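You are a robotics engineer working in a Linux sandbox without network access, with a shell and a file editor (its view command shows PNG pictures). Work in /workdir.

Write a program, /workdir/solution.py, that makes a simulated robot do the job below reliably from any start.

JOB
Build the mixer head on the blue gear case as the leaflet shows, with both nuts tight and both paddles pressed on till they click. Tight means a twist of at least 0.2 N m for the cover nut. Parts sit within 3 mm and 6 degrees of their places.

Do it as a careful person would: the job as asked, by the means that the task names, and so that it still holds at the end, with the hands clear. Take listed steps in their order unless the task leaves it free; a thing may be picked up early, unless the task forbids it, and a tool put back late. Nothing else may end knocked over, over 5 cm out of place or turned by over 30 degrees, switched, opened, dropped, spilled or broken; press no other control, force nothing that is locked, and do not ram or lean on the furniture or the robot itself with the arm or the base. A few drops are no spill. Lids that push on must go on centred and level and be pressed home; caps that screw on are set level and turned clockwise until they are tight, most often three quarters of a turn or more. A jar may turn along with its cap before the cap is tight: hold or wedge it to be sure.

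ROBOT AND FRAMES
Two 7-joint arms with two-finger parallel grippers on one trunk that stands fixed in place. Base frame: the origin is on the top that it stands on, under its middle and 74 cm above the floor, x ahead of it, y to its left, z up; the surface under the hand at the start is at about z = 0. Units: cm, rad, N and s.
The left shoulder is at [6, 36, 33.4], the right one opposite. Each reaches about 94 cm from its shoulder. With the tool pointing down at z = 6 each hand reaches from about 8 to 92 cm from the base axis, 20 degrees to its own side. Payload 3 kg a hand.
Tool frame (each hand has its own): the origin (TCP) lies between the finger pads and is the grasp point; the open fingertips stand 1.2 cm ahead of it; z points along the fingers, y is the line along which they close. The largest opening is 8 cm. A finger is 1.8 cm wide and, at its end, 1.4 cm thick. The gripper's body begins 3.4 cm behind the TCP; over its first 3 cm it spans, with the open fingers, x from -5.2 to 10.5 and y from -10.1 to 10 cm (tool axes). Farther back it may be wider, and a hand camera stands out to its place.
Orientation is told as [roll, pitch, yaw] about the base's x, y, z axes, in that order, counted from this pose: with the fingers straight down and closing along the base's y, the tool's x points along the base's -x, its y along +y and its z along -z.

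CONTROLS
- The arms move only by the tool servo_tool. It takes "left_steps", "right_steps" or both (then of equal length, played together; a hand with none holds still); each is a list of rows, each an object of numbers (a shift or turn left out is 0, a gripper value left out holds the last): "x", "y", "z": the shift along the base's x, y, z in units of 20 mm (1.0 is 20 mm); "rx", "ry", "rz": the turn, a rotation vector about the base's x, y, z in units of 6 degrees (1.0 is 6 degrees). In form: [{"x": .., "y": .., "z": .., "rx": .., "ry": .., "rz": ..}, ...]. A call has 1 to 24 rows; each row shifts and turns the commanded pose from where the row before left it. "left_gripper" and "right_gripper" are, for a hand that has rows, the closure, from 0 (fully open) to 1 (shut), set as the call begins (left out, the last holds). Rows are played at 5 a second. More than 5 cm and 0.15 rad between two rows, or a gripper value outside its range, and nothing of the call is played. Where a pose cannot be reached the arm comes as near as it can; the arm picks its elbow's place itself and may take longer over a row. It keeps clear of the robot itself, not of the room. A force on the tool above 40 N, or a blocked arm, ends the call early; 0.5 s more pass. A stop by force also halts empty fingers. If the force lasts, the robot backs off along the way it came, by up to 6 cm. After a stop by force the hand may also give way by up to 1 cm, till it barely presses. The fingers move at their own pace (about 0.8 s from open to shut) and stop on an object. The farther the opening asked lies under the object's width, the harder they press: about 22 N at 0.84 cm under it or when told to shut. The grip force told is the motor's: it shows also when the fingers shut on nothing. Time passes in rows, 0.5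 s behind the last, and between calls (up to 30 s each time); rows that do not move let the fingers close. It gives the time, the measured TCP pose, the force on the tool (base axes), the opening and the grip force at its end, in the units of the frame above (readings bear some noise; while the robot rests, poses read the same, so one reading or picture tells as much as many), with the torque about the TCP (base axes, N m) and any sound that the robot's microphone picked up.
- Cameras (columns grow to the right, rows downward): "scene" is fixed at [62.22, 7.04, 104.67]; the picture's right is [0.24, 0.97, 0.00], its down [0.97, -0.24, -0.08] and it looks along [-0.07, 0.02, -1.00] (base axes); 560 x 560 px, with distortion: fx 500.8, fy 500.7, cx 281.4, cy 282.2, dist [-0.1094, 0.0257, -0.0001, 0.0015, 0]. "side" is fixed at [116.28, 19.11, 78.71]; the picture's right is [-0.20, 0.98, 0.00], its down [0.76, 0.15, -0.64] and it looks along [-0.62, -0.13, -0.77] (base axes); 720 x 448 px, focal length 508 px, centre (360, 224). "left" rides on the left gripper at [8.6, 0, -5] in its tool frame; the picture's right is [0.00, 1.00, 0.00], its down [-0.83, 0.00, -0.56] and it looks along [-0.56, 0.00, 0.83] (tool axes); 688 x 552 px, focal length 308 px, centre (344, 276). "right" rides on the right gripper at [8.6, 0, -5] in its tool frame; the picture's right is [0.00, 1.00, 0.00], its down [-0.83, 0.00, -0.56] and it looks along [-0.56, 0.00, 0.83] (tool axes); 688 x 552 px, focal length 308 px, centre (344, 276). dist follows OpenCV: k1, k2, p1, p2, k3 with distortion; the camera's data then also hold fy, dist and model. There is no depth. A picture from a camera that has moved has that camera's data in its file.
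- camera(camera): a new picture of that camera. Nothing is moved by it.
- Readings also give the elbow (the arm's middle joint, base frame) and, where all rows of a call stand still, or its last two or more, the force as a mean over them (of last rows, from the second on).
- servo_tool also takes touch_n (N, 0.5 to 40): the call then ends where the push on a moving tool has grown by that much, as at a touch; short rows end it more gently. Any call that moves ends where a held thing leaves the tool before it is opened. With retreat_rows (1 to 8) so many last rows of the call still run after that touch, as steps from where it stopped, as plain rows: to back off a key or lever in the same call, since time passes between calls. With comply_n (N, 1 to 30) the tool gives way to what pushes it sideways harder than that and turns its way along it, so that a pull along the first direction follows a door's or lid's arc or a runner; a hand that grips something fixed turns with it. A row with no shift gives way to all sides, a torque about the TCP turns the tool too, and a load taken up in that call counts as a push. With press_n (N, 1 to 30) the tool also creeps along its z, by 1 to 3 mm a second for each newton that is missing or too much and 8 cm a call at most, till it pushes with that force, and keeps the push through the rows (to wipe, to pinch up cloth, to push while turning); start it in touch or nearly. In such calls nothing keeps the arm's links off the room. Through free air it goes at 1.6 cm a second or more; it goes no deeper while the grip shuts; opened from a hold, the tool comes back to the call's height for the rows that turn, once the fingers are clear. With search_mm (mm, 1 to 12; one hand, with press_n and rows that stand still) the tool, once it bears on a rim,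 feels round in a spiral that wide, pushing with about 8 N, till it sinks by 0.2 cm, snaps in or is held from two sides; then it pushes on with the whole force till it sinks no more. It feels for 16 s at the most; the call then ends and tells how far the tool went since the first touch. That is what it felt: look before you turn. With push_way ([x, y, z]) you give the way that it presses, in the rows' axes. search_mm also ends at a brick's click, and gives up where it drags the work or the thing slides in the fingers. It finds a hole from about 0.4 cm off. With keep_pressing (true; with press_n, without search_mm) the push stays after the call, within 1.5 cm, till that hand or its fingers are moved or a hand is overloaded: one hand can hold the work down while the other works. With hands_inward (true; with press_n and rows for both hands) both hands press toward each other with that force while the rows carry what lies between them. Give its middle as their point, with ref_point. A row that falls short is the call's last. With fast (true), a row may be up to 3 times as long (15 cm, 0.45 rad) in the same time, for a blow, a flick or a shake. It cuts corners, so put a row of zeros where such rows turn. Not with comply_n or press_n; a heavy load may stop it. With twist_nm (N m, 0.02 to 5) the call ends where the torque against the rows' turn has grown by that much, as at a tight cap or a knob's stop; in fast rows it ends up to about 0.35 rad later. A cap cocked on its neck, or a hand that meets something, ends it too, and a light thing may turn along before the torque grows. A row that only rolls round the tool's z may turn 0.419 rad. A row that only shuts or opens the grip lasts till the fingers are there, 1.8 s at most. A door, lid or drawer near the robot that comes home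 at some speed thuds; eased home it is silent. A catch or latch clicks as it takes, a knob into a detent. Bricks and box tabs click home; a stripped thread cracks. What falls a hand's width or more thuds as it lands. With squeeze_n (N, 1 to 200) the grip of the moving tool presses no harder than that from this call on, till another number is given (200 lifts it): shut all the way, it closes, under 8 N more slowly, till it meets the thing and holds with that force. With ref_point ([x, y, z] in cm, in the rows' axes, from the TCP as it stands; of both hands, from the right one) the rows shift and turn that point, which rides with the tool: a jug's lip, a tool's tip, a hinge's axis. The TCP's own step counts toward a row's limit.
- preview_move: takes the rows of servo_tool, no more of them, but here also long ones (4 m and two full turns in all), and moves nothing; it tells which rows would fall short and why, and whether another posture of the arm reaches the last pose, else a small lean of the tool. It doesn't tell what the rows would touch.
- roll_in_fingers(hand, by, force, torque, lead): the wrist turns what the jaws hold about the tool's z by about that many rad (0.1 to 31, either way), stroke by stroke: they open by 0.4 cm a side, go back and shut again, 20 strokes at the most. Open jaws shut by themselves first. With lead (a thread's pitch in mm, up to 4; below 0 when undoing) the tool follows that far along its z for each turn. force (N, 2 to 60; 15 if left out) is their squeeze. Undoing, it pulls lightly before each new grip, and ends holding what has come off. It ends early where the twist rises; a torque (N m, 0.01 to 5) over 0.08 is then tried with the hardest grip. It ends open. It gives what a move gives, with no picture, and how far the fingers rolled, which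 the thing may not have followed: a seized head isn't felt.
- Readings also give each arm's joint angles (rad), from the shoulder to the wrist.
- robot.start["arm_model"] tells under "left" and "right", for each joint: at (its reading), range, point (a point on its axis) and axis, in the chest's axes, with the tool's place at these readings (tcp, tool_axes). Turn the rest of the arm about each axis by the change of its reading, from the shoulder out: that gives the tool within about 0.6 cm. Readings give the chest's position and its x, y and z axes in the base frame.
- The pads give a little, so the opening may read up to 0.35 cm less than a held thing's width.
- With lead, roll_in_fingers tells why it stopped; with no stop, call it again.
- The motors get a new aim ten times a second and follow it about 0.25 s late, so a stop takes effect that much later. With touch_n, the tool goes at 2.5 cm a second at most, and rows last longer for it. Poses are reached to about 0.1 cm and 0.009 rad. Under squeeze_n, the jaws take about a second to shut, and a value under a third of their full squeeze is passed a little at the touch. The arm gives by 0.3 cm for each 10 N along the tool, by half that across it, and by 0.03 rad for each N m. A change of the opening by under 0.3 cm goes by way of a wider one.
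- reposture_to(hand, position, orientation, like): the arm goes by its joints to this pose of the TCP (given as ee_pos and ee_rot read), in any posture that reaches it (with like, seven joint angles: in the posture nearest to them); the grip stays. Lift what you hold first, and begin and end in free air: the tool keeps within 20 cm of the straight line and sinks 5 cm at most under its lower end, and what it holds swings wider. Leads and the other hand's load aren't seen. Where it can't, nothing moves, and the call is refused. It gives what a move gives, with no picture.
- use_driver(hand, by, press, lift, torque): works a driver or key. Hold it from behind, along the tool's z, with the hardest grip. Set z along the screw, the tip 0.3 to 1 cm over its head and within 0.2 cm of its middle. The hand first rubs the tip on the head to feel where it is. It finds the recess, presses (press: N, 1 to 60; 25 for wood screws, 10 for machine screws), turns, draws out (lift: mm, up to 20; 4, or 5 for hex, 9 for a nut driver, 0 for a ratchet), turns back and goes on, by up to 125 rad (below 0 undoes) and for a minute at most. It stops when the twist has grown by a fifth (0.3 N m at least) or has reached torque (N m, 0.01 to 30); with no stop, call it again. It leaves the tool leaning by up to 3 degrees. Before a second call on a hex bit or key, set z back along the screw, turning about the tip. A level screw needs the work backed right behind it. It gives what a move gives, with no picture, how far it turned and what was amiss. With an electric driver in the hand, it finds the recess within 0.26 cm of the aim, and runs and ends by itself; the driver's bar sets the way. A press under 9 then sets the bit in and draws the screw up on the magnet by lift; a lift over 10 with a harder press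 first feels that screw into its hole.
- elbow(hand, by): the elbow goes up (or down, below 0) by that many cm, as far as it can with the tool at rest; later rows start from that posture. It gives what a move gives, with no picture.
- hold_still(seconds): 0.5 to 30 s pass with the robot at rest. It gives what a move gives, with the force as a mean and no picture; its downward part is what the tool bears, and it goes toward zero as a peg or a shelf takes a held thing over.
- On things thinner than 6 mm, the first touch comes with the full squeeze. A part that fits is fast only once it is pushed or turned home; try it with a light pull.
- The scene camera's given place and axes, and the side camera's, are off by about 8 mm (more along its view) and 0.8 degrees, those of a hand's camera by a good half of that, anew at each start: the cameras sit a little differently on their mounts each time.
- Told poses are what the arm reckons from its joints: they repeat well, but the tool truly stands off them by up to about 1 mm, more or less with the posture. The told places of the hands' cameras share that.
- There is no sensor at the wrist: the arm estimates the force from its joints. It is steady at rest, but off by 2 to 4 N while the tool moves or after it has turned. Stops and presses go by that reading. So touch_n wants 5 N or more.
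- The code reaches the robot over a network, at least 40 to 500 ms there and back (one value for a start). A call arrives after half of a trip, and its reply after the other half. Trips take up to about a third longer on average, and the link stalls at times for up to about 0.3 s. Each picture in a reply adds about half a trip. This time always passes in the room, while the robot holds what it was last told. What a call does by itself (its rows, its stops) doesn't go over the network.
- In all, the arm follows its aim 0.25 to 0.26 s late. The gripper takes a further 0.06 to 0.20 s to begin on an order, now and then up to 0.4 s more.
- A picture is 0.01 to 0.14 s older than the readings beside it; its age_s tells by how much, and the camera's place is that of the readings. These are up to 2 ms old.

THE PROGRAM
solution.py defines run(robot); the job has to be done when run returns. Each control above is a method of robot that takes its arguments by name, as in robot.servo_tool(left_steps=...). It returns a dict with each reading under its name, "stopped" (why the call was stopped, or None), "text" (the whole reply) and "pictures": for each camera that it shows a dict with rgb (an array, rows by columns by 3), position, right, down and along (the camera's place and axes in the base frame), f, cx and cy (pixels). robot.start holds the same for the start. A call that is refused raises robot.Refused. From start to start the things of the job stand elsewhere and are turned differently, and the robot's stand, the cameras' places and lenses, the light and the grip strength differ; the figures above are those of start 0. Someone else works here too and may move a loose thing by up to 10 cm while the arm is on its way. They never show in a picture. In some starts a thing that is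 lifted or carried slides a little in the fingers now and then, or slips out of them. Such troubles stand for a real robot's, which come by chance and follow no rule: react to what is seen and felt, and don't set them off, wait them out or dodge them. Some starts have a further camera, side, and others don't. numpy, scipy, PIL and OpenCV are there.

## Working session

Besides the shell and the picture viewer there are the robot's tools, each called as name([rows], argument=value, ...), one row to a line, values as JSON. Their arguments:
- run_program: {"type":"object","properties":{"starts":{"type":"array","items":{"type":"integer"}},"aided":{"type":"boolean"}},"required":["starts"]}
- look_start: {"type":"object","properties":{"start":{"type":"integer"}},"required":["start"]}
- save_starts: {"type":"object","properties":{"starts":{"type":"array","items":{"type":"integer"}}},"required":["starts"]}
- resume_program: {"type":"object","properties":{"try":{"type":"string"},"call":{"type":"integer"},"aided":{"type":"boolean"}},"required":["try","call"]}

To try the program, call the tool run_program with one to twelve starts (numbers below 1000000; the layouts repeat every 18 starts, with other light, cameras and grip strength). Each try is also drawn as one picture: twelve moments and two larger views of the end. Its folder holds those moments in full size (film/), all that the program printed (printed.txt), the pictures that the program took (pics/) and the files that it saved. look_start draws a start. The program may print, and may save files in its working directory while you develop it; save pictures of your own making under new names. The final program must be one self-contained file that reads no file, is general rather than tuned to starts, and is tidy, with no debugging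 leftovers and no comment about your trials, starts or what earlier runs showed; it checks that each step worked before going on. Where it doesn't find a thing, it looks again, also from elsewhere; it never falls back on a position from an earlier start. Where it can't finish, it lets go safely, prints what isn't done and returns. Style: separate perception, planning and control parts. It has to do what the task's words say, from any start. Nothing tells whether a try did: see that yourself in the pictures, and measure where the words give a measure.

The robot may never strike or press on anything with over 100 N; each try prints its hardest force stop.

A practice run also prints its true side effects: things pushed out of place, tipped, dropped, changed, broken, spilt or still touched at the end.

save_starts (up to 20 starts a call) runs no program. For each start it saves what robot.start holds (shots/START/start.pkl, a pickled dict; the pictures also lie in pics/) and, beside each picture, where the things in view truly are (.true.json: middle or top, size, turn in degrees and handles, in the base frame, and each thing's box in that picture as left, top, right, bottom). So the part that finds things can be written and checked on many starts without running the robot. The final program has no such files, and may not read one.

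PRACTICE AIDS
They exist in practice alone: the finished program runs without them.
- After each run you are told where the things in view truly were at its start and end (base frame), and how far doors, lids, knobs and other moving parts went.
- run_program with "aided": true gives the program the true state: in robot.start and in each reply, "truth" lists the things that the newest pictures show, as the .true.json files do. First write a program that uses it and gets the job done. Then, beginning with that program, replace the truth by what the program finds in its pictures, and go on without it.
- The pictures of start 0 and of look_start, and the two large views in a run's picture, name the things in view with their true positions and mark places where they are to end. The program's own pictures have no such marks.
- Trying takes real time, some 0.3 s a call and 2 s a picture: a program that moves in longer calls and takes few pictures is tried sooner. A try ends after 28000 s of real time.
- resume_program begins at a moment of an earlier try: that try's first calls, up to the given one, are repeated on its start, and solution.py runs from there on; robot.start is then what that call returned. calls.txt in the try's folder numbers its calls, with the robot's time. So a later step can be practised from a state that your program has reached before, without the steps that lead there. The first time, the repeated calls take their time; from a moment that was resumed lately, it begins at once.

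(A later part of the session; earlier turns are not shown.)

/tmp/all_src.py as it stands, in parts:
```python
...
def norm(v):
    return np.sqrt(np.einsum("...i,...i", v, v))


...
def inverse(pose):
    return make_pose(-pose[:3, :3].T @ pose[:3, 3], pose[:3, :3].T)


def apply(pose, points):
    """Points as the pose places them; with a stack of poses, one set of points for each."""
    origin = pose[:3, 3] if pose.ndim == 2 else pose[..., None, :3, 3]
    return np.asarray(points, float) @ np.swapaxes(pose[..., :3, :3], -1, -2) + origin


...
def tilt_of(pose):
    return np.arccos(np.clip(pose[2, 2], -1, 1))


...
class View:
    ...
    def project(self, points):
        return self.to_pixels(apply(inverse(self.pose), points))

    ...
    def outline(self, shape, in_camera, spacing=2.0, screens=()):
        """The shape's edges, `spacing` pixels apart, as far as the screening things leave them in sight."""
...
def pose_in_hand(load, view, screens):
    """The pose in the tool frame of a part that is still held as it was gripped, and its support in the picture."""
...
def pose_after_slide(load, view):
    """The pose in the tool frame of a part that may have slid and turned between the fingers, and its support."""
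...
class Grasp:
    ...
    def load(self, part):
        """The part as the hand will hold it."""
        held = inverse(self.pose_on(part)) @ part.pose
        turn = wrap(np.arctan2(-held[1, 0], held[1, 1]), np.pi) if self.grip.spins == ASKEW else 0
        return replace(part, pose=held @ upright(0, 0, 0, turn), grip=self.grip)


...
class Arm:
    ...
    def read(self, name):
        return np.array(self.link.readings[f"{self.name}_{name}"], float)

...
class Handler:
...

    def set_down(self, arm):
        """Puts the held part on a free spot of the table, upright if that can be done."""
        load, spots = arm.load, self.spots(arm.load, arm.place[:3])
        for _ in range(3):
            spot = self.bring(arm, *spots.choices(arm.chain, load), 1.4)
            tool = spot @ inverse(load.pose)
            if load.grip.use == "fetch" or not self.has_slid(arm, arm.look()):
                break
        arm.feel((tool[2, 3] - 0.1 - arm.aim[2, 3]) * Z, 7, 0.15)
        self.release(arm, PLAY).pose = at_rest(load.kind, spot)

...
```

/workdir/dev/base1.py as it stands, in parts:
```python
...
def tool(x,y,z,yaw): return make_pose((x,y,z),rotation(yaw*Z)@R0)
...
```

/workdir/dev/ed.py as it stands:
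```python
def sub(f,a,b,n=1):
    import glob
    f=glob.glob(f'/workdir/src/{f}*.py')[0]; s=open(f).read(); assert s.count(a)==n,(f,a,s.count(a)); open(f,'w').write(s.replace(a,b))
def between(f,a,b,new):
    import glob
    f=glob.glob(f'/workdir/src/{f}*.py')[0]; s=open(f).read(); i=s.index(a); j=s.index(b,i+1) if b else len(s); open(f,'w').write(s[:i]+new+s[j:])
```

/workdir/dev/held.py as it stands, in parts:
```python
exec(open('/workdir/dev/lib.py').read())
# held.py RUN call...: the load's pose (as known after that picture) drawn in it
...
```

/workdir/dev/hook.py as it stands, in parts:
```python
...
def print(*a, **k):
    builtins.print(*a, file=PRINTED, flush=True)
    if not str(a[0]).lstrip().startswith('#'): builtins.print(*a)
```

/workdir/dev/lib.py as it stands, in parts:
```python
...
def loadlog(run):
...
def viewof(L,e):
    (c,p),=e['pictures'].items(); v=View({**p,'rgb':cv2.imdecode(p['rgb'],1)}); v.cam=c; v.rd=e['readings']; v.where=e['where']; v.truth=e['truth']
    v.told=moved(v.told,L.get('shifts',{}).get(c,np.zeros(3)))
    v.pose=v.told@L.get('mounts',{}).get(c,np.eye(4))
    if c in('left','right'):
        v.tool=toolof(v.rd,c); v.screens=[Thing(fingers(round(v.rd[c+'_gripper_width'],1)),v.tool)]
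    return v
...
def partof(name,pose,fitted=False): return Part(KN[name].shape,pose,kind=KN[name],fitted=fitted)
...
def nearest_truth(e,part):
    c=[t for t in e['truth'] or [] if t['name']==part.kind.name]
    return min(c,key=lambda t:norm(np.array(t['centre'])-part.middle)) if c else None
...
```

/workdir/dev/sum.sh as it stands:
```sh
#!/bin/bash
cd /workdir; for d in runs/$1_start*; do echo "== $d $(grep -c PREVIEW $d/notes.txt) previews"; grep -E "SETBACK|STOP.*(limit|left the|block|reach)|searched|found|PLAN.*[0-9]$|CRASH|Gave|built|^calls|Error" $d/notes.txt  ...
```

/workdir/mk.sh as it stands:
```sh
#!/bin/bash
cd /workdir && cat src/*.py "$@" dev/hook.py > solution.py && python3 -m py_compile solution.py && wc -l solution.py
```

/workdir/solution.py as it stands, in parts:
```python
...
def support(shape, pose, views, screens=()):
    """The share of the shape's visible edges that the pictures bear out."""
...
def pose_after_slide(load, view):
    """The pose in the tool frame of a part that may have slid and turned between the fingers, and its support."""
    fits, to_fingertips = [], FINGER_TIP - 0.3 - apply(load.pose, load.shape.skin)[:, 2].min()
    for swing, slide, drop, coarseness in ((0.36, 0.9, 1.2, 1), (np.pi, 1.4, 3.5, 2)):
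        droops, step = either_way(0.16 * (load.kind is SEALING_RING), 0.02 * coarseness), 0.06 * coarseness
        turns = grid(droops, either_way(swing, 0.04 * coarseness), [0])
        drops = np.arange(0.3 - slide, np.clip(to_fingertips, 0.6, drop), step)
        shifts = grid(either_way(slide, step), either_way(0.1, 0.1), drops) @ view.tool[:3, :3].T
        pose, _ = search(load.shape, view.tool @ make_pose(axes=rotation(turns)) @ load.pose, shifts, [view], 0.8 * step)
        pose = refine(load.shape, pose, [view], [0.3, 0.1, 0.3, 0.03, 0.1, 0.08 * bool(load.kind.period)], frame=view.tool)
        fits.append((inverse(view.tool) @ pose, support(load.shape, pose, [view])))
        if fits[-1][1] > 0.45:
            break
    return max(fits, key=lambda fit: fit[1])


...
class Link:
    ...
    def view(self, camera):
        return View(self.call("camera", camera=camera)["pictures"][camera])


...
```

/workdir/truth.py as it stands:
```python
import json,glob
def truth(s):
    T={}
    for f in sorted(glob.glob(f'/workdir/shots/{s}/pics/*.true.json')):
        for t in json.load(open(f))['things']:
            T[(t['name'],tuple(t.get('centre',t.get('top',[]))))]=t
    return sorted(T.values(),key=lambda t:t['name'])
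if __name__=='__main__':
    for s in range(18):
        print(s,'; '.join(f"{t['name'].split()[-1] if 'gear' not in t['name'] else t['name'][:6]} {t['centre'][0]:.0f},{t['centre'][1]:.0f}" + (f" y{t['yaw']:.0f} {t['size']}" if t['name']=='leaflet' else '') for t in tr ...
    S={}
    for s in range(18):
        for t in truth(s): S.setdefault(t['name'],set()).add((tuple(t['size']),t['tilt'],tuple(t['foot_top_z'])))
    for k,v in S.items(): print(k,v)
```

View /tmp/o.png

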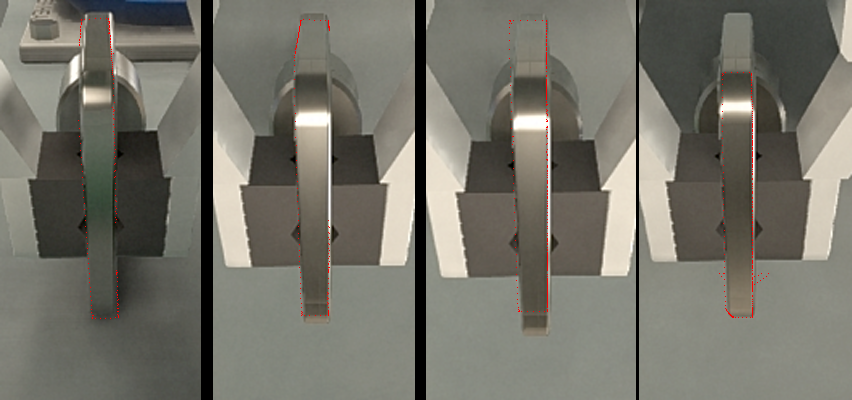

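```bash
cd /workdir && ls runs | tail -50 | tr '\n' ' '; du -sh runs; df -h . | tail -1; cat > dev/t11.py <<'EOF'
exec(open('/workdir/dev/lib.py').read())
# t11.py RUN... : slide test against truth
for run in sys.argv[1:]:
    L=loadlog(run); cnt=0
    for n,e in enumerate(L['log'],1):
        if e['pictures'] and ('line_up' in e['where'] or 'set_down' in e['where']):
            v=viewof(L,e); s=e['state']; load=partof(*s['loads'][v.cam]); parts=[partof(*p) for p in s['parts']]; before=load.pose; cnt+=1
            load.pose,a=pose_in_hand(load,v,parts); slid,b=pose_after_slide(load,v)
            px=[v.project(apply(v.tool@p,load.shape.skin)) for p in (load.pose,slid)]; px=norm(px[0]-px[1]).mean()
            N=[len(v.outline(load.shape,inverse(v.pose)@v.tool@p).points) for p in (load.pose,slid)]
            P=[replace(load,pose=v.tool@p) for p in (load.pose,slid)]; t=nearest_truth(e,P[0])
            if t is None: continue
            err=[(round(norm(p.middle-t['centre']),2),round(np.degrees(tilt_of(p.pose))-t['tilt'])) for p in P]
            if b>a+.03 or err[0][0]>.35 or abs(err[0][1])>3: print(run,n,load.kind.name,'steady %.2f slid %.2f px %.1f'%(a,b,px),N,*[(float(x),int(y)) for x,y in err],'SLID' if a<=max(.3,b-(.05 if px>3.5 else .15)) else '',flush=True)
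    print(run,cnt,'checks')
EOF
(timeout 570 python dev/t11.py 023_start{3,4,8,15} 031_start17 > /tmp/a.txt 2>&1 &); timeout 570 python dev/t11.py 023_start{6,9,10,14} 024_start{2,17}; sleep 3; cat /tmp/a.txt
```

```text
014_start9 015_start9 016_start9 017_start9 018_start9 019_start9 020_start3 021_start1 021_start10 021_start12 021_start13 021_start14 021_start15 021_start16 021_start17 021_start2 021_start3 021_start4 021_start8 022_start1 022_start12 022_start15 022_start16 022_start3 022_start4 022_start5 022_start8 023_start10 023_start14 023_start15 023_start3 023_start4 023_start6 023_start8 023_start9 024_start0 024_start11 024_start13 024_start16 024_start17 024_start2 024_start5 024_start7 025_start0 026_start11 027_start5 028_start7 029_start13 030_start16 031_start17 5.5G	runs
/dev/vda        252G  7.0G   75G   9% /
023_start6 105 bronze bush steady 0.73 slid 0.78 px 0.7 [204, 201] (0.1, 0) (0.24, 2) 
023_start6 197 planet gear steady 0.59 slid 0.66 px 0.8 [822, 828] (0.09, 0) (0.07, 0) 
023_start6 219 sealing ring steady 0.56 slid 0.62 px 1.3 [1109, 1105] (0.18, 0) (0.12, 1) 
023_start6 266 cover nut steady 0.46 slid 0.51 px 0.9 [195, 193] (0.27, 0) (0.45, 2) 
023_start6 362 cover nut steady 0.22 slid 0.49 px 5.8 [215, 206] (0.36, -1) (0.11, 0) SLID
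023_start6 490 shaft seal steady 0.69 slid 0.73 px 0.3 [289, 292] (0.12, 0) (0.05, 0) 
023_start6 530 mixing paddle steady 0.60 slid 0.66 px 4.4 [354, 304] (0.09, -1) (0.54, 4) SLID
023_start6 16 checks
023_start9 119 bronze bush steady 0.68 slid 0.73 px 0.9 [206, 208] (0.11, 0) (0.15, 1) 
023_start9 141 sun gear steady 0.52 slid 0.56 px 0.7 [704, 681] (0.13, 0) (0.02, 1) 
023_start9 160 planet gear steady 0.52 slid 0.60 px 0.9 [891, 892] (0.05, 0) (0.15, 0) 
023_start9 197 sealing ring steady 0.42 slid 0.55 px 1.9 [987, 1003] (0.16, 0) (0.13, 0) 
023_start9 215 gear cover steady 0.62 slid 0.66 px 0.6 [1646, 1651] (0.07, 0) (0.07, 0) 
023_start9 236 cover nut steady 0.42 slid 0.49 px 1.5 [226, 224] (0.01, 0) (0.3, 1) 
023_start9 335 cover nut steady 0.44 slid 0.54 px 1.7 [225, 225] (0.09, 0) (0.29, 2) 
023_start9 14 checks
023_start10 144 bronze bush steady 0.61 slid 0.75 px 0.9 [224, 221] (0.03, 0) (0.22, 0) 
023_start10 164 sun gear steady 0.55 slid 0.66 px 0.6 [699, 684] (0.09, 0) (0.1, 0) 
023_start10 187 planet gear steady 0.60 slid 0.67 px 0.4 [873, 894] (0.09, 0) (0.06, 0) 
023_start10 223 planet gear steady 0.64 slid 0.69 px 0.5 [869, 882] (0.09, 0) (0.02, 0) 
023_start10 245 sealing ring steady 0.57 slid 0.61 px 0.9 [1152, 1154] (0.06, -1) (0.06, 0) 
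023_start10 285 cover nut steady 0.45 slid 0.49 px 1.6 [219, 222] (0.09, 0) (0.32, 2) 
023_start10 361 cover nut steady 0.47 slid 0.55 px 1.5 [229, 229] (0.03, 0) (0.27, 1) 
023_start10 377 cover nut steady 0.45 slid 0.54 px 0.9 [221, 217] (0.1, 0) (0.32, 1) 
023_start10 454 shaft seal steady 0.60 slid 0.70 px 0.8 [328, 318] (0.07, 0) (0.2, 1) 
023_start10 496 shaft seal steady 0.60 slid 0.65 px 0.6 [327, 325] (0.05, 0) (0.15, 1) 
023_start10 554 mixing paddle steady 0.66 slid 0.76 px 1.8 [788, 656] (0.17, 0) (0.09, 2) 
023_start10 17 checks
023_start14 100 bronze bush steady 0.65 slid 0.79 px 1.1 [176, 178] (0.13, 0) (0.26, 1) 
023_start14 148 bronze bush steady 0.62 slid 0.71 px 0.8 [207, 206] (0.16, 0) (0.11, 0) 
023_start14 250 sealing ring steady 0.26 slid 0.67 px 24.2 [894, 972] (0.57, -2) (0.08, 0) SLID
023_start14 307 cover nut steady 0.43 slid 0.50 px 2.6 [229, 230] (0.12, 0) (0.41, 2) 
023_start14 392 cover nut steady 0.46 slid 0.52 px 1.8 [230, 206] (0.12, -1) (0.39, 0) 
023_start14 489 shaft seal steady 0.77 slid 0.80 px 0.6 [320, 321] (0.15, 0) (0.11, 2) 
023_start14 19 checks
024_start2 125 bronze bush steady 0.70 slid 0.79 px 0.9 [220, 222] (0.07, 0) (0.14, 2) 
024_start2 179 bronze bush steady 0.62 slid 0.69 px 0.5 [197, 195] (0.05, 0) (0.15, 1) 
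024_start2 231 planet gear steady 0.44 slid 0.54 px 1.0 [825, 826] (0.09, 0) (0.18, 1) 
024_start2 267 planet gear steady 0.51 slid 0.57 px 0.9 [819, 819] (0.07, 0) (0.17, 1) 
024_start2 351 gear cover steady 0.54 slid 0.73 px 2.1 [1570, 1587] (0.07, 0) (0.01, 0) SLID
024_start2 446 cover nut steady 0.42 slid 0.52 px 1.1 [212, 209] (0.08, 0) (0.31, 1) 
024_start2 547 shaft seal steady 0.57 slid 0.62 px 0.7 [274, 274] (0.15, -1) (0.15, 0) 
024_start2 17 checks
024_start17 126 bronze bush steady 0.76 slid 0.79 px 0.5 [189, 190] (0.07, 0) (0.13, 1) 
024_start17 144 bronze bush steady 0.73 slid 0.79 px 0.4 [196, 200] (0.06, 0) (0.11, 1) 
024_start17 201 sun gear steady 0.52 slid 0.55 px 0.8 [665, 654] (0.09, 0) (0.03, 0) 
024_start17 220 planet gear steady 0.56 slid 0.62 px 0.5 [812, 806] (0.04, -1) (0.06, -1) 
024_start17 241 planet gear steady 0.58 slid 0.69 px 0.8 [865, 856] (0.12, 0) (0.06, 0) 
024_start17 262 sealing ring steady 0.59 slid 0.67 px 2.9 [1038, 1067] (0.06, -1) (0.04, 0) 
024_start17 341 gear cover steady 0.70 slid 0.77 px 0.6 [1581, 1585] (0.09, 0) (0.08, 0) 
024_start17 361 cover nut steady 0.45 slid 0.52 px 1.4 [224, 219] (0.12, 0) (0.35, 2) 
024_start17 445 cover nut steady 0.48 slid 0.52 px 1.4 [225, 203] (0.1, 0) (0.4, 2) 
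024_start17 576 shaft seal steady 0.58 slid 0.64 px 1.1 [260, 259] (0.07, 0) (0.17, 1) 
024_start17 15 checks
023_start3 102 bronze bush steady 0.77 slid 0.82 px 0.8 [194, 211] (0.08, 0) (0.11, 2) 
023_start3 120 bronze bush steady 0.65 slid 0.79 px 0.7 [218, 215] (0.11, 0) (0.11, 1) 
023_start3 124 bronze bush steady 0.75 slid 0.78 px 0.4 [196, 196] (0.2, -1) (0.1, 0) 
023_start3 141 bronze bush steady 0.77 slid 0.83 px 0.6 [205, 203] (0.08, 0) (0.13, 1) 
023_start3 200 sun gear steady 0.58 slid 0.62 px 0.4 [640, 634] (0.08, 0) (0.13, 0) 
023_start3 228 planet gear steady 0.20 slid 0.26 px 55.4 [844, 614] (3.01, -12) (1.18, 33) SLID
023_start3 232 planet gear steady 0.23 slid 0.30 px 18.1 [1052, 717] (1.66, -7) (0.59, 17) SLID
023_start3 235 planet gear steady 0.24 slid 0.57 px 12.6 [902, 924] (0.72, -15) (0.13, 0) SLID
023_start3 238 planet gear steady 0.06 slid 0.13 px 66.8 [862, 1104] (6.94, -103) (8.07, -44) SLID
023_start3 264 planet gear steady 0.60 slid 0.69 px 0.5 [902, 907] (0.07, 0) (0.04, 1) 
023_start3 300 planet gear steady 0.61 slid 0.65 px 0.8 [510, 518] (0.13, 0) (0.16, -1) 
023_start3 316 planet gear steady 0.56 slid 0.65 px 0.7 [863, 857] (0.09, 0) (0.09, 0) 
023_start3 335 sealing ring steady 0.53 slid 0.61 px 3.6 [957, 970] (0.11, -1) (0.04, 0) SLID
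023_start3 412 gear cover steady 0.32 slid 0.74 px 4.4 [1623, 1626] (0.26, 0) (0.06, 0) SLID
023_start3 432 gear cover steady 0.56 slid 0.71 px 1.3 [1604, 1631] (0.12, 0) (0.1, 0) SLID
023_start3 630 cover nut steady 0.50 slid 0.57 px 1.8 [398, 397] (0.1, 1) (0.18, -2) 
023_start3 662 cover nut steady 0.44 slid 0.51 px 1.3 [214, 210] (0.09, 0) (0.36, 2) 
023_start3 796 shaft seal steady 0.22 slid 0.49 px 7.6 [311, 333] (0.38, 0) (0.67, 3) SLID
023_start3 853 mixing paddle steady 0.57 slid 0.63 px 0.9 [900, 889] (0.13, 1) (0.08, 1) 
023_start3 871 mixing paddle steady 0.58 slid 0.65 px 0.7 [753, 757] (0.18, -1) (0.13, -1) 
023_start3 887 mixing paddle steady 0.48 slid 0.72 px 10.7 [611, 591] (0.43, 0) (0.18, 2) SLID
023_start3 891 mixing paddle steady 0.62 slid 0.74 px 5.1 [771, 759] (0.25, -1) (0.11, -1) SLID
023_start3 38 checks
023_start4 99 bronze bush steady 0.59 slid 0.66 px 0.5 [179, 177] (0.07, -1) (0.17, -1) 
023_start4 120 bronze bush steady 0.59 slid 0.64 px 1.2 [191, 185] (0.08, 0) (0.39, 3) 
023_start4 147 sun gear steady 0.63 slid 0.68 px 0.4 [658, 633] (0.09, 0) (0.12, 1) 
023_start4 237 planet gear steady 0.54 slid 0.69 px 1.3 [767, 768] (0.1, 0) (0.13, 0) 
023_start4 280 sealing ring steady 0.45 slid 0.65 px 1.6 [1075, 1087] (0.13, 0) (0.1, 0) SLID
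023_start4 322 gear cover steady 0.64 slid 0.69 px 0.9 [1633, 1632] (0.06, 0) (0.05, 0) 
023_start4 342 cover nut steady 0.45 slid 0.51 px 0.8 [210, 207] (0.23, 0) (0.38, 2) 
023_start4 19 checks
023_start8 96 bronze bush steady 0.29 slid 0.72 px 9.2 [202, 239] (0.3, 0) (0.15, 1) SLID
023_start8 120 bronze bush steady 0.75 slid 0.79 px 0.4 [180, 179] (0.18, 0) (0.22, 1) 
023_start8 166 sun gear steady 0.60 slid 0.63 px 0.5 [624, 622] (0.07, 1) (0.08, 1) 
023_start8 224 planet gear steady 0.63 slid 0.71 px 0.5 [913, 911] (0.17, 0) (0.11, 0) 
023_start8 281 cover nut steady 0.46 slid 0.51 px 1.6 [242, 232] (0.08, 0) (0.33, 2) 
023_start8 454 shaft seal steady 0.47 slid 0.52 px 2.0 [285, 285] (0.13, 0) (0.16, 1) 
023_start8 470 shaft seal steady 0.74 slid 0.80 px 0.6 [314, 310] (0.16, 0) (0.05, 1) 
023_start8 507 mixing paddle steady 0.71 slid 0.76 px 0.6 [778, 785] (0.18, 0) (0.08, 0) 
023_start8 523 mixing paddle steady 0.64 slid 0.68 px 0.9 [774, 791] (0.24, 0) (0.14, 0) 
023_start8 19 checks
023_start15 247 planet gear steady 0.59 slid 0.67 px 0.6 [807, 806] (0.02, 0) (0.09, 0) 
023_start15 285 planet gear steady 0.57 slid 0.66 px 0.7 [776, 776] (0.06, 0) (0.08, 0) 
023_start15 303 sealing ring steady 0.17 slid 0.58 px 41.4 [890, 1033] (0.72, -14) (0.25, 0) SLID
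023_start15 306 sealing ring steady 0.47 slid 0.49 px 16.6 [1007, 1056] (0.48, -4) (1.08, -1) 
```

```bash
cd /workdir && cat > /tmp/e8.py <<'EOF'
exec(open('/workdir/dev/ed.py').read())
sub('45','''        fits.append((inverse(view.tool) @ pose, support(load.shape, pose, [view])))
''','''        edges, before = (len(view.outline(load.shape, inverse(view.pose) @ at).points) for at in (pose, view.tool @ load.pose))
        fits.append((inverse(view.tool) @ pose, support(load.shape, pose, [view]) * min(1, edges / (0.95 * before + 1))))
''')
EOF
python /tmp/e8.py; ./mk.sh; python -m pyflakes solution.py 2>&1 | head; rm -rf src_draft4; cp -r src src_draft4
```

```text
2338 solution.py
python3.13: No module named pyflakes
```

run_program(starts=[100,101,102,103,104,105,106,107], aided=true)

```text
start 100: the program ran to its end; ended at 1053 s after 562 calls; force stops 0; side effects: none; picture: runs/032_start100/film.png
truly, at the start (base frame, cm): sun gear middle [45.3, -17.2, 1.8], turned 150.0 degrees; bronze bush middle [62.3, -11.7, 0.8], turned -73.0 degrees; planet gear middle [11.6, -11.9, 2.8], turned 176.0 degrees; shaft seal middle [74.8, -4.6, 0.5], turned 29.0 degrees; bronze bush middle [41.4, -8.3, 0.8], turned -148.0 degrees; planet gear middle [28.6, -1.9, 2.8], turned -115.0 degrees; shaft seal middle [73.6, -13.5, 0.5], turned 7.0 degrees; sealing ring middle [20.7, 12.5, 0.4], turned -113.0 degrees; gear cover middle [65.9, 8.2, 1.1], turned -135.0 degrees; cover nut middle [83.7, 15.7, 0.9], turned 28.0 degrees; mixing paddle middle [83.9, -12.4, 3.6], turned 137.0 degrees; cover nut middle [78.6, 12.0, 0.9], turned -41.0 degrees; mixing paddle middle [47.8, -10.4, 0.9], turned 169.0 degrees; leaflet middle [56.0, 30.7, 13.3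], turned 0.0 degrees
truly, at the end (base frame, cm): sun gear middle [51.0, 2.0, 5.1], turned 180.0 degrees; bronze bush middle [54.2, 2.0, 3.8], turned -39.0 degrees; planet gear middle [47.8, 2.0, 6.1], turned -123.0 degrees; shaft seal middle [54.2, 1.9, 6.3], turned 85.0 degrees; bronze bush middle [47.8, 2.0, 3.8], turned 145.0 degrees; planet gear middle [54.2, 1.9, 6.1], turned -169.0 degrees; shaft seal middle [47.9, 2.0, 6.3], turned 18.0 degrees; sealing ring middle [51.0, 2.0, 4.6], turned -146.0 degrees; gear cover middle [51.1, 1.9, 6.1], turned 180.0 degrees; cover nut middle [51.0, -2.4, 6.7], turned 63.0 degrees; mixing paddle middle [47.8, 2.0, 10.8], turned -171.0 degrees; cover nut middle [51.0, 6.4, 6.7], turned -74.0 degrees; mixing paddle middle [54.2, 1.9, 10.8], turned -169.0 degrees
The mixer head is built.
calls 562 clock 1052.8 real 1693 in calls 1423 cpu 127 MB 460

start 101: the program ran to its end; ended at 973 s after 546 calls; force stops 0; side effects: none; picture: runs/032_start101/film.png
truly, at the start (base frame, cm): sun gear middle [24.1, -12.1, 1.8], turned 80.0 degrees; bronze bush middle [39.6, -8.9, 0.8], turned -61.0 degrees; planet gear middle [9.2, -3.2, 2.8], turned -73.0 degrees; shaft seal middle [38.1, 4.3, 0.5], turned -55.0 degrees; bronze bush middle [7.5, -9.1, 0.8], turned 150.0 degrees; planet gear middle [33.4, -14.6, 2.8], turned -150.0 degrees; shaft seal middle [55.6, -16.5, 0.5], turned -98.0 degrees; sealing ring middle [24.3, 12.4, 0.4], turned -80.0 degrees; gear cover middle [69.5, 10.2, 1.1], turned -150.0 degrees; cover nut middle [55.8, 18.2, 0.9], turned -2.0 degrees; mixing paddle middle [67.8, -13.1, 3.6], turned 41.0 degrees; cover nut middle [82.6, -11.6, 0.9], turned -67.0 degrees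; mixing paddle middle [82.3, 11.4, 3.6], turned -120.0 degrees; leaflet middle [59.9, 33.3, 13.3], turned -1.0 degrees
truly, at the end (base frame, cm): sun gear middle [51.0, 2.0, 5.1], turned 0.0 degrees; bronze bush middle [54.2, 2.0, 3.8], turned -62.0 degrees; planet gear middle [47.9, 2.0, 6.1], turned -81.0 degrees; shaft seal middle [47.9, 2.0, 6.3], turned -77.0 degrees; bronze bush middle [47.8, 2.0, 3.8], turned -52.0 degrees; planet gear middle [54.3, 2.0, 6.1], turned -100.0 degrees; shaft seal middle [54.3, 2.0, 6.3], turned -64.0 degrees; sealing ring middle [51.0, 2.0, 4.6], turned -103.0 degrees; gear cover middle [51.1, 1.9, 6.1], turned 180.0 degrees; cover nut middle [51.0, 6.4, 6.7], turned 100.0 degrees; mixing paddle middle [54.3, 2.0, 10.8], turned 10.0 degrees; cover nut middle [51.0, -2.4, 6.7], turned -112.0 degrees; mixing paddle middle [47.9, 2.0, 10.8], turned -169.0 degrees
The mixer head is built.
calls 546 clock 973.5 real 2533 in calls 1334 cpu 600 MB 537

start 102: the program ran to its end; ended at 2502 s after 1214 calls; force stops 0; side effects: none; picture: runs/032_start102/film.png
truly, at the start (base frame, cm): sun gear middle [34.8, 20.6, 1.8], turned 138.0 degrees; bronze bush middle [37.2, 6.4, 0.8], turned -80.0 degrees; planet gear middle [23.1, 11.2, 2.8], turned 1.0 degrees; shaft seal middle [89.7, -11.4, 0.5], turned -118.0 degrees; bronze bush middle [14.0, -0.3, 0.8], turned 164.0 degrees; planet gear middle [23.9, -14.8, 2.8], turned -81.0 degrees; shaft seal middle [57.9, -16.5, 0.5], turned 174.0 degrees; sealing ring middle [39.1, -10.9, 0.4], turned -135.0 degrees; gear cover middle [65.6, 4.8, 1.1], turned -53.0 degrees; cover nut middle [72.0, -14.7, 0.9], turned -34.0 degrees; mixing paddle middle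 [90.2, 9.8, 3.6], turned 43.0 degrees; cover nut middle [42.7, 12.4, 0.9], turned 53.0 degrees; mixing paddle middle [75.2, -7.8, 3.6], turned 25.0 degrees; leaflet middle [63.3, 29.6, 13.3], turned -10.0 degrees; paddle holder middle [86.0, 0.0, 1.2], turned 0.0 degrees
truly, at the end (base frame, cm): sun gear middle [34.8, 20.6, 1.8], turned 138.0 degrees; bronze bush middle [40.8, 0.3, 0.8], turned 163.0 degrees; planet gear middle [23.1, 11.2, 2.8], turned 1.0 degrees; shaft seal middle [89.7, -11.4, 0.5], turned -118.0 degrees; bronze bush middle [54.2, 2.0, 3.8], turned -160.0 degrees; planet gear middle [23.9, -14.8, 2.8], turned -81.0 degrees; shaft seal middle [57.9, -16.5, 0.5], turned 174.0 degrees; sealing ring middle [39.1, -10.9, 0.4], turned -135.0 degrees; gear cover middle [65.6, 4.8, 1.1], turned -53.0 degrees; cover nut middle [72.0, -14.7, 0.9], turned -34.0 degrees; mixing paddle middle [90.2, 9.8, 3.6], turned 43.0 degrees; cover nut middle [42.7, 12.4, 0.9], turned 53.0 degrees; mixing paddle middle [75.2, -7.8, 3.6], turned 25.0 degrees
Gave up: no bronze bush was found that a hand can take. Not fitted: bronze bush, sun gear, planet gear, planet gear, sealing ring, gear cover, cover nut, cover nut, shaft seal, shaft seal, mixing paddle, mixing paddle.
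calls 1212 clock 2501.5 real 3501 in calls 2314 cpu 850 MB 539

start 103: the program ran to its end; ended at 931 s after 524 calls; force stops 0; side effects: none; picture: runs/032_start103/film.png
truly, at the start (base frame, cm): sun gear middle [16.9, 0.4, 1.8], turned -138.0 degrees; bronze bush middle [41.9, -11.6, 0.8], turned -8.0 degrees; planet gear middle [46.6, -18.3, 2.8], turned 9.0 degrees; shaft seal middle [42.0, 16.4, 0.5], turned 46.0 degrees; bronze bush middle [27.2, 9.2, 0.8], turned 39.0 degrees; planet gear middle [23.6, 2.1, 2.8], turned 29.0 degrees; shaft seal middle [71.7, -24.0, 0.5], turned -119.0 degrees; sealing ring middle [9.5, 13.2, 0.4], turned -80.0 degrees; gear cover middle [60.5, 6.0, 1.1], turned 132.0 degrees; cover nut middle [57.3, -22.0, 0.9], turned -92.0 degrees; mixing paddle middle [53.9, -11.7, 3.6], turned 169.0 degrees; cover nut middle [47.5, 16.7, 0.9], turned 59.0 degrees; mixing paddle middle [82.7, 8.2, 3.6], turned -20.0 degrees; leaflet middle [45.3, 30.9, 13.3], turned -3.0 degrees
truly, at the end (base frame, cm): sun gear middle [41.0, 2.0, 5.1], turned -90.0 degrees; bronze bush middle [44.2, 2.0, 3.8], turned -50.0 degrees; planet gear middle [44.3, 2.0, 6.1], turned -79.0 degrees; shaft seal middle [37.9, 2.0, 6.3], turned 113.0 degrees; bronze bush middle [37.8, 2.0, 3.8], turned 107.0 degrees; planet gear middle [37.9, 2.0, 6.1], turned 11.0 degrees; shaft seal middle [44.2, 2.0, 6.3], turned 174.0 degrees; sealing ring middle [41.0, 2.0, 4.6], turned -148.0 degrees; gear cover middle [41.1, 1.9, 6.1], turned 180.0 degrees; cover nut middle [41.0, 6.4, 6.7], turned -17.0 degrees; mixing paddle middle [44.3, 2.0, 10.8], turned -169.0 degrees; cover nut middle [41.0, -2.4, 6.7], turned 150.0 degrees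; mixing paddle middle [37.9, 2.0, 10.8], turned 11.0 degrees
The mixer head is built.
calls 524 clock 930.9 real 2215 in calls 1300 cpu 394 MB 450

start 104: the program ran to its end; ended at 1024 s after 569 calls; force stops 0; side effects: none; picture: runs/032_start104/film.png
truly, at the start (base frame, cm): sun gear middle [32.4, 19.5, 1.8], turned 82.0 degrees; bronze bush middle [31.3, -8.5, 0.8], turned 29.0 degrees; planet gear middle [23.4, -0.3, 2.8], turned 130.0 degrees; shaft seal middle [50.9, -8.1, 0.5], turned -18.0 degrees; bronze bush middle [3.8, -8.9, 0.8], turned -177.0 degrees; planet gear middle [20.9, -6.1, 2.8], turned 90.0 degrees; shaft seal middle [43.4, -16.8, 0.5], turned 96.0 degrees; sealing ring middle [18.7, 12.6, 0.4], turned 112.0 degrees; gear cover middle [58.7, 8.3, 1.1], turned 34.0 degrees; cover nut middle [49.1, -17.5, 0.9], turned 146.0 degrees; mixing paddle middle [68.3, -14.1, 0.9], turned 178.0 degrees; cover nut middle [70.7, 15.6, 0.9], turned 12.0 degrees; mixing paddle middle [83.3, -3.7, 3.6], turned -164.0 degrees; leaflet middle [42.1, 33.3, 13.3], turned 1.0 degrees; paddle holder middle [75.1, -0.8, 1.2], turned 5.0 degrees
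truly, at the end (base frame, cm): sun gear middle [41.0, 2.0, 5.1], turned 90.0 degrees; bronze bush middle [44.2, 2.0, 3.8], turned 18.0 degrees; planet gear middle [44.2, 1.9, 6.1], turned 79.0 degrees; shaft seal middle [37.8, 2.0, 6.3], turned 5.0 degrees; bronze bush middle [37.8, 2.0, 3.8], turned -141.0 degrees; planet gear middle [37.8, 2.0, 6.1], turned 102.0 degrees; shaft seal middle [44.2, 2.0, 6.3], turned 38.0 degrees; sealing ring middle [41.0, 2.0, 4.6], turned 56.0 degrees; gear cover middle [41.1, 2.0, 6.1], turned 0.0 degrees; cover nut middle [41.0, 6.4, 6.7], turned -34.0 degrees; mixing paddle middle [44.2, 1.9, 10.8], turned -169.0 degrees; cover nut middle [41.0, -2.4, 6.7], turned 109.0 degrees; mixing paddle middle [37.8, 2.0, 10.8], turned -169.0 degrees; leaflet middle [42.1, 33.3, 13.3], turned 1.0 degrees
The mixer head is built.
calls 569 clock 1024.4 real 1703 in calls 1424 cpu 126 MB 536

start 105: the program ran to its end; ended at 1574 s after 814 calls; force stops 3, the hardest at 40 N; side effects: none; picture: runs/032_start105/film.png
truly, at the start (base frame, cm): sun gear middle [11.1, -20.7, 1.8], turned 62.0 degrees; bronze bush middle [9.9, -12.3, 0.8], turned -109.0 degrees; planet gear middle [27.7, 9.5, 2.8], turned 48.0 degrees; shaft seal middle [50.3, -18.7, 0.5], turned 137.0 degrees; bronze bush middle [31.3, -15.1, 0.8], turned -45.0 degrees; planet gear middle [8.2, -4.5, 2.8], turned -67.0 degrees; shaft seal middle [40.8, -18.1, 0.5], turned 60.0 degrees; sealing ring middle [6.7, 21.3, 0.4], turned 19.0 degrees; gear cover middle [60.3, 7.4, 1.1], turned -140.0 degrees; cover nut middle [42.4, 18.2, 0.9], turned 122.0 degrees; mixing paddle middle [63.7, -10.0, 3.6], turned -119.0 degrees; cover nut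 middle [82.1, -6.4, 0.9], turned 12.0 degrees; mixing paddle middle [73.8, 12.9, 3.6], turned -75.0 degrees; paddle holder middle [76.0, 0.0, 1.2], turned 0.0 degrees; leaflet middle [39.0, 32.3, 13.3], turned 3.0 degrees
truly, at the end (base frame, cm): sun gear middle [41.0, 2.0, 5.1], turned 91.0 degrees; bronze bush middle [37.8, 2.0, 3.8], turned -156.0 degrees; planet gear middle [44.2, 2.0, 6.1], turned 34.0 degrees; shaft seal middle [44.2, 2.0, 6.3], turned 171.0 degrees; bronze bush middle [44.2, 2.0, 3.8], turned 23.0 degrees; planet gear middle [37.8, 2.0, 6.1], turned -169.0 degrees; shaft seal middle [37.9, 2.0, 6.3], turned -7.0 degrees; sealing ring middle [41.0, 2.0, 4.6], turned 96.0 degrees; gear cover middle [41.0, 2.0, 6.1], turned 180.0 degrees; cover nut middle [41.0, 6.4, 6.7], turned -133.0 degrees; mixing paddle middle [37.8, 2.0, 10.8], turned -169.0 degrees; cover nut middle [41.0, -2.4, 6.7], turned 30.0 degrees; mixing paddle middle [44.2, 2.0, 10.8], turned 12.0 degrees
The mixer head is built.
calls 814 clock 1573.5 real 3564 in calls 2043 cpu 945 MB 522

start 106: the program ran to its end; ended at 1210 s after 615 calls; force stops 0; side effects: none; picture: runs/032_start106/film.png
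truly, at the start (base frame, cm): sun gear middle [55.9, -12.9, 1.8], turned 20.0 degrees; bronze bush middle [50.7, 13.6, 0.8], turned -169.0 degrees; planet gear middle [41.9, -2.5, 2.8], turned 73.0 degrees; shaft seal middle [82.8, -16.9, 0.5], turned -10.0 degrees; bronze bush middle [46.9, -14.4, 0.8], turned -176.0 degrees; planet gear middle [23.9, -14.8, 2.8], turned 75.0 degrees; shaft seal middle [84.9, -22.6, 0.5], turned -133.0 degrees; sealing ring middle [20.0, -2.8, 0.4], turned 1.0 degrees; gear cover middle [71.4, -13.1, 1.1], turned -96.0 degrees; cover nut middle [63.4, 15.0, 0.9], turned -92.0 degrees; mixing paddle middle [84.9, 8.5, 3.6], turned -155.0 degrees; cover nut middle [68.8, -1.8, 0.9], turned 161.0 degrees; mixing paddle middle [72.9, 16.2, 3.6], turned -27.0 degrees; leaflet middle [52.5, 31.2, 13.3], turned 2.0 degrees
truly, at the end (base frame, cm): sun gear middle [56.0, 2.0, 5.1], turned 0.0 degrees; bronze bush middle [52.8, 2.0, 3.8], turned 113.0 degrees; planet gear middle [59.2, 1.9, 6.1], turned 33.0 degrees; shaft seal middle [59.2, 1.9, 6.3], turned -66.0 degrees; bronze bush middle [59.2, 2.0, 3.8], turned 178.0 degrees; planet gear middle [52.8, 2.0, 6.1], turned 57.0 degrees; shaft seal middle [52.8, 1.9, 6.3], turned -134.0 degrees; sealing ring middle [55.9, 2.0, 4.6], turned -33.0 degrees; gear cover middle [56.1, 1.9, 6.1], turned 180.0 degrees; cover nut middle [56.0, -2.4, 6.7], turned -58.0 degrees; mixing paddle middle [52.8, 2.0, 10.8], turned -170.0 degrees; cover nut middle [56.0, 6.4, 6.7], turned 170.0 degrees; mixing paddle middle [59.2, 1.9, 10.8], turned 11.0 degrees
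The mixer head is built.
calls 615 clock 1210.3 real 1831 in calls 1570 cpu 117 MB 422

start 107: the program ran to its end; ended at 992 s after 538 calls; force stops 0; side effects: none; picture: runs/032_start107/film.png
truly, at the start (base frame, cm): sun gear middle [88.2, 5.8, 1.8], turned 159.0 degrees; bronze bush middle [78.8, 9.6, 0.8], turned -35.0 degrees; planet gear middle [74.8, 1.5, 2.8], turned 11.0 degrees; shaft seal middle [31.4, 10.0, 0.5], turned 89.0 degrees; bronze bush middle [76.4, 17.4, 0.8], turned -38.0 degrees; planet gear middle [66.8, -16.1, 2.8], turned -66.0 degrees; shaft seal middle [14.7, 6.5, 0.5], turned 103.0 degrees; sealing ring middle [87.2, -8.4, 0.4], turned 170.0 degrees; gear cover middle [40.7, -8.3, 1.1], turned -111.0 degrees; cover nut middle [47.9, 7.6, 0.9], turned -166.0 degrees; mixing paddle middle [23.7, 13.1, 3.6], turned 162.0 degrees; cover nut middle [54.1, 12.7, 0.9], turned -83.0 degrees; mixing paddle middle [39.3, 8.0, 3.6], turned 165.0 degrees; leaflet middle [54.4, -31.4, 13.3], turned 177.0 degrees; paddle holder middle [24.0, 0.0, 1.2], turned 180.0 degrees
truly, at the end (base frame, cm): sun gear middle [59.0, -2.0, 5.1], turned 180.0 degrees; bronze bush middle [62.2, -2.0, 3.8], turned -68.0 degrees; planet gear middle [62.3, -2.0, 6.1], turned 33.0 degrees; shaft seal middle [62.3, -2.0, 6.3], turned 66.0 degrees; bronze bush middle [55.8, -2.0, 3.8], turned -117.0 degrees; planet gear middle [55.9, -2.0, 6.1], turned 11.0 degrees; shaft seal middle [55.8, -2.0, 6.3], turned 58.0 degrees; sealing ring middle [59.0, -2.0, 4.6], turned -122.0 degrees; gear cover middle [59.1, -2.1, 6.1], turned 180.0 degrees; cover nut middle [59.0, 2.4, 6.7], turned 57.0 degrees; mixing paddle middle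 [55.9, -2.0, 10.8], turned -168.0 degrees; cover nut middle [59.0, -6.4, 6.7], turned 34.0 degrees; mixing paddle middle [62.3, -2.0, 10.8], turned -170.0 degrees
The mixer head is built.
calls 538 clock 991.7 real 2677 in calls 1317 cpu 738 MB 433
```

```bash
cd /workdir; bash dev/sum.sh 032 | cut -c1-150
```

```text
== runs/032_start100 0 previews
#87 130s found 14 missing []
#169 290s PLAN planet gear [ 11.52 -11.87   2.75] left yaw 2.95 lean -0.35 cost 3.5 0.0
#331 608s PLAN cover nut [83.69 15.78  0.9 ] left yaw 2.95 lean 0.26 cost 3.1 0.0
#464 865s searched [ 73.49 -13.42   0.45] missing [] [77.54 -4.45  0.45] 0.0
#464 865s SETBACK the shaft seal isn't where it was
#484 901s PLAN mixing paddle [ 47.7  -10.32   0.88] right yaw 1.38 lean -0.44 cost 5.5 1.73
#523 978s PLAN mixing paddle [ 83.91 -12.33   3.61] right yaw -0.74 lean -0.35 cost 3.1 0.0
The mixer head is built.
calls 562 clock 1052.8 real 1693 in calls 1423 cpu 127 MB 460
== runs/032_start101 0 previews
#90 126s found 14 missing []
#109 186s PLAN bronze bush [ 7.38 -9.12  0.76] right yaw 1.96 lean -0.35 cost 4.3 0.0
#206 365s PLAN planet gear [ 9.1  -3.25  2.75] left yaw 0.00 lean 0.61 cost 5.3 0.0
#361 643s PLAN cover nut [ 82.6  -11.59   0.9 ] right yaw 0.39 lean -0.17 cost 2.3 0.0
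The mixer head is built.
calls 546 clock 973.5 real 2533 in calls 1334 cpu 600 MB 537
== runs/032_start102 0 previews
#85 133s found 14 missing []
#99 168s SETBACK the bronze bush has slid in the fingers
#133 257s searched [40.88  0.3   0.74] missing [] [40.89  0.35  0.76] 0.0
#133 257s SETBACK the bronze bush isn't where it was
#149 281s searched [40.91  0.33  0.76] missing [] [40.94  0.35  0.76] 0.0
#149 281s SETBACK the bronze bush isn't where it was
#164 301s searched [40.95  0.33  0.76] missing [] [40.93  0.35  0.76] 0.0
#164 301s SETBACK the bronze bush isn't where it was
#179 321s searched [40.93  0.33  0.76] missing [] [40.93  0.36  0.76] 0.0
#179 321s SETBACK the bronze bush isn't where it was
#194 342s searched [40.91  0.33  0.76] missing [] [40.91  0.38  0.76] 0.0
#194 342s SETBACK the bronze bush isn't where it was
#209 363s searched [40.93  0.35  0.76] missing [] [40.91  0.37  0.76] 0.0
#209 363s SETBACK the bronze bush isn't where it was
#225 388s searched [40.95  0.37  0.76] missing [] [40.92  0.37  0.76] 0.0
#225 388s SETBACK the bronze bush isn't where it was
#248 454s searched [40.96  0.39  0.76] missing ['bronze bush'] [23.12 11.23  2.75] 0.0
#248 454s SETBACK the bronze bush isn't where it was
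#300 552s searched None missing [] [40.87  0.35  0.76] 0.0
#320 630s searched [40.95  0.33  0.76] missing ['bronze bush'] [23.12 11.23  2.75] 0.0
#320 630s SETBACK the bronze bush isn't where it was
#373 738s searched None missing ['bronze bush'] [23.12 11.23  2.75] 0.0
#373 738s PLAN bronze bush [14.13 -0.28  0.76] left yaw 2.95 lean -0.35 cost 2.7 0.0
#443 875s searched None missing ['bronze bush'] [27.13  2.05  0.75] 0.0
#513 996s searched None missing ['bronze bush'] [54.33  2.05  3.75] 0.0
#513 996s SETBACK no bronze bush was found that a hand can take
#567 1120s searched None missing ['bronze bush'] [54.33  2.05  3.75] 0.0
#567 1120s SETBACK no bronze bush was found that a hand can take
#620 1227s searched None missing ['bronze bush'] [54.33  2.05  3.75] 0.0
#620 1227s SETBACK no bronze bush was found that a hand can take
#674 1348s searched None missing ['bronze bush'] [54.33  2.05  3.75] 0.0
#674 1348s SETBACK no bronze bush was found that a hand can take
#727 1455s searched None missing ['bronze bush'] [54.33  2.05  3.75] 0.0
#727 1455s SETBACK no bronze bush was found that a hand can take
#781 1576s searched None missing ['bronze bush'] [54.33  2.05  3.75] 0.0
#781 1576s SETBACK no bronze bush was found that a hand can take
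#834 1685s searched None missing ['bronze bush'] [54.33  2.05  3.75] 0.0
#834 1685s SETBACK no bronze bush was found that a hand can take
#888 1805s searched None missing ['bronze bush'] [54.33  2.05  3.75] 0.0
#888 1805s SETBACK no bronze bush was found that a hand can take
#941 1915s searched None missing ['bronze bush'] [54.33  2.05  3.75] 0.0
#941 1915s SETBACK no bronze bush was found that a hand can take
#995 2034s searched None missing ['bronze bush'] [54.33  2.05  3.75] 0.0
#995 2034s SETBACK no bronze bush was found that a hand can take
#1048 2138s searched None missing ['bronze bush'] [54.33  2.05  3.75] 0.0
#1048 2138s SETBACK no bronze bush was found that a hand can take
#1102 2253s searched None missing ['bronze bush'] [54.33  2.05  3.75] 0.0
#1102 2253s SETBACK no bronze bush was found that a hand can take
#1155 2356s searched None missing ['bronze bush'] [54.33  2.05  3.75] 0.0
#1155 2356s SETBACK no bronze bush was found that a hand can take
#1209 2472s searched None missing ['bronze bush'] [54.33  2.05  3.75] 0.0
#1209 2472s SETBACK no bronze bush was found that a hand can take
Gave up: no bronze bush was found that a hand can take. Not fitted: bronze bush, sun gear, planet gear, planet gear, sealing ring, gear cover, cover n
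calls 1212 clock 2501.5 real 3501 in calls 2314 cpu 850 MB 539
== runs/032_start103 0 previews
#87 134s found 14 missing []
#103 190s searched [ 41.87 -11.56   0.76] missing [] [ 33.59 -11.12   0.76] 0.0
#103 190s SETBACK the bronze bush isn't where it was
#428 772s PLAN shaft seal [41.98 16.39  0.45] right yaw 5.11 lean 0.35 cost 6.9 0.0
#481 855s PLAN mixing paddle [82.55  8.33  3.61] left yaw -3.51 lean 0.17 cost 3.3 0.0
The mixer head is built.
calls 524 clock 930.9 real 2215 in calls 1300 cpu 394 MB 450
== runs/032_start104 0 previews
#83 125s found 14 missing []
#104 175s PLAN bronze bush [ 3.83 -8.96  0.76] right yaw 2.16 lean -0.44 cost 5.4 0.0
#219 384s searched [21.05 -6.08  2.75] missing [] [25.2  -2.7   2.75] 0.0
#219 384s SETBACK the planet gear isn't where it was
#490 874s PLAN mixing paddle [ 68.48 -14.     0.88] right yaw 1.54 lean -0.35 cost 5.8 1.73
#530 957s PLAN mixing paddle [83.33 -3.64  3.61] right yaw -2.86 lean 0.35 cost 2.9 0.0
The mixer head is built.
calls 569 clock 1024.4 real 1703 in calls 1424 cpu 126 MB 536
== runs/032_start105 0 previews
#81 128s found 14 missing []
#99 185s PLAN bronze bush [  9.78 -12.03   0.76] right yaw 2.36 lean -0.26 cost 3.2 0.0
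#139 268s SETBACK the bronze bush has slid in the fingers
#167 316s PLAN sun gear [ 11.   -20.5    1.85] right yaw 1.18 lean 0.79 cost 5.7 0.0
#190 356s searched [ 11.11 -20.5    1.85] missing [] [ 16.4  -27.19   1.85] 0.0
#190 356s SETBACK the sun gear isn't where it was
#190 356s PLAN sun gear [ 16.4  -27.19   1.85] right yaw 0.79 lean 0.87 cost 5.9 0.0
#202 377s SETBACK the sun gear has slipped out of the fingers
#216 395s searched [ 20.95 -18.     2.21] missing [] [ 18.8  -21.73   1.85] 0.0
#262 479s PLAN planet gear [ 8.31 -4.42  2.75] right yaw 5.89 lean 0.70 cost 4.9 0.0
#294 542s SETBACK the planet gear has slipped out of the fingers
#311 593s searched [37.8   2.    9.56] missing ['planet gear'] [44.19  1.96  6.05] 0.0
#363 722s searched None missing [] [28.1  -3.66  1.38] 1.8
#363 722s PLAN planet gear [28.1  -3.66  1.38] left yaw -2.49 lean 0.61 cost 8.9 1.8
#398 813s PLAN sealing ring [ 6.72 21.42  0.4 ] left yaw 4.52 lean 0.70 cost 5.1 0.0
   #417 STOP stopped in row 1 (left hand): the held thing left the tool
#417 855s SETBACK the left arm didn't get through (stopped in row 1 (left hand): the held thing left the tool
#428 868s searched [21.66  1.44  6.64] missing [] [21.62  0.15  0.4 ] 0.0
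   #443 STOP stopped in row 5 (left hand): the force on the tool passed its limit at 40 N 
#443 897s SETBACK the left arm didn't get through (stopped in row 5 (left hand): the force on the tool passed its limit at 40 N 
   #465 STOP stopped in row 5 (left hand): the force on the tool passed its limit at 40 N 
#465 935s SETBACK the left arm didn't get through (stopped in row 5 (left hand): the force on the tool passed its limit at 40 N 
   #487 STOP stopped in row 5 (left hand): the force on the tool passed its limit at 40 N 
#487 972s SETBACK the left arm didn't get through (stopped in row 5 (left hand): the force on the tool passed its limit at 40 N 
#620 1219s PLAN cover nut [82.   -6.44  0.9 ] right yaw 3.14 lean 0.26 cost 2.7 0.0
The mixer head is built.
calls 814 clock 1573.5 real 3564 in calls 2043 cpu 945 MB 522
== runs/032_start106 0 previews
#87 151s found 14 missing []
   #198 STOP stopped in row 1 (left hand): the held thing left the tool
#198 376s SETBACK the left arm didn't get through (stopped in row 1 (left hand): the held thing left the tool
#209 391s searched [20.07 -2.81  1.39] missing [] [20.06 -2.83  0.4 ] 0.0
#243 457s SETBACK the gear cover has slid in the fingers
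   #263 STOP stopped in row 11 (right hand): the held thing left the tool
#263 498s SETBACK the right arm didn't get through (stopped in row 11 (right hand): the held thing left the tool
#277 516s searched [55.9  -7.72 10.76] missing [] [ 56.04 -17.81   1.12] 0.0
#371 714s PLAN cover nut [63.45 15.11  0.9 ] left yaw 4.12 lean 0.17 cost 4.1 0.0
   #404 STOP stopped in row 20 (left hand): the held thing left the tool
#404 792s SETBACK the left arm didn't get through (stopped in row 20 (left hand): the held thing left the tool
#418 812s searched [66.39  0.72 12.98] missing [] [68.71  1.48  0.9 ] 0.0
#518 1023s PLAN shaft seal [ 84.98 -22.53   0.45] right yaw 0.20 lean -0.17 cost 2.3 0.0
#575 1132s PLAN mixing paddle [84.88  8.56  3.61] left yaw 0.38 lean -0.35 cost 4.0 0.0
The mixer head is built.
calls 615 clock 1210.3 real 1831 in calls 1570 cpu 117 MB 422
== runs/032_start107 0 previews
#87 126s found 14 missing []
#127 219s PLAN sun gear [88.4   5.74  1.85] left yaw 2.75 lean 0.61 cost 6.4 0.0
#220 399s PLAN sealing ring [87.25 -8.45  0.4 ] right yaw 2.36 lean 0.44 cost 2.9 0.0
#456 847s PLAN shaft seal [14.83  6.42  0.45] left yaw 4.52 lean -0.35 cost 4.1 0.0
The mixer head is built.
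calls 538 clock 991.7 real 2677 in calls 1317 cpu 738 MB 433
```

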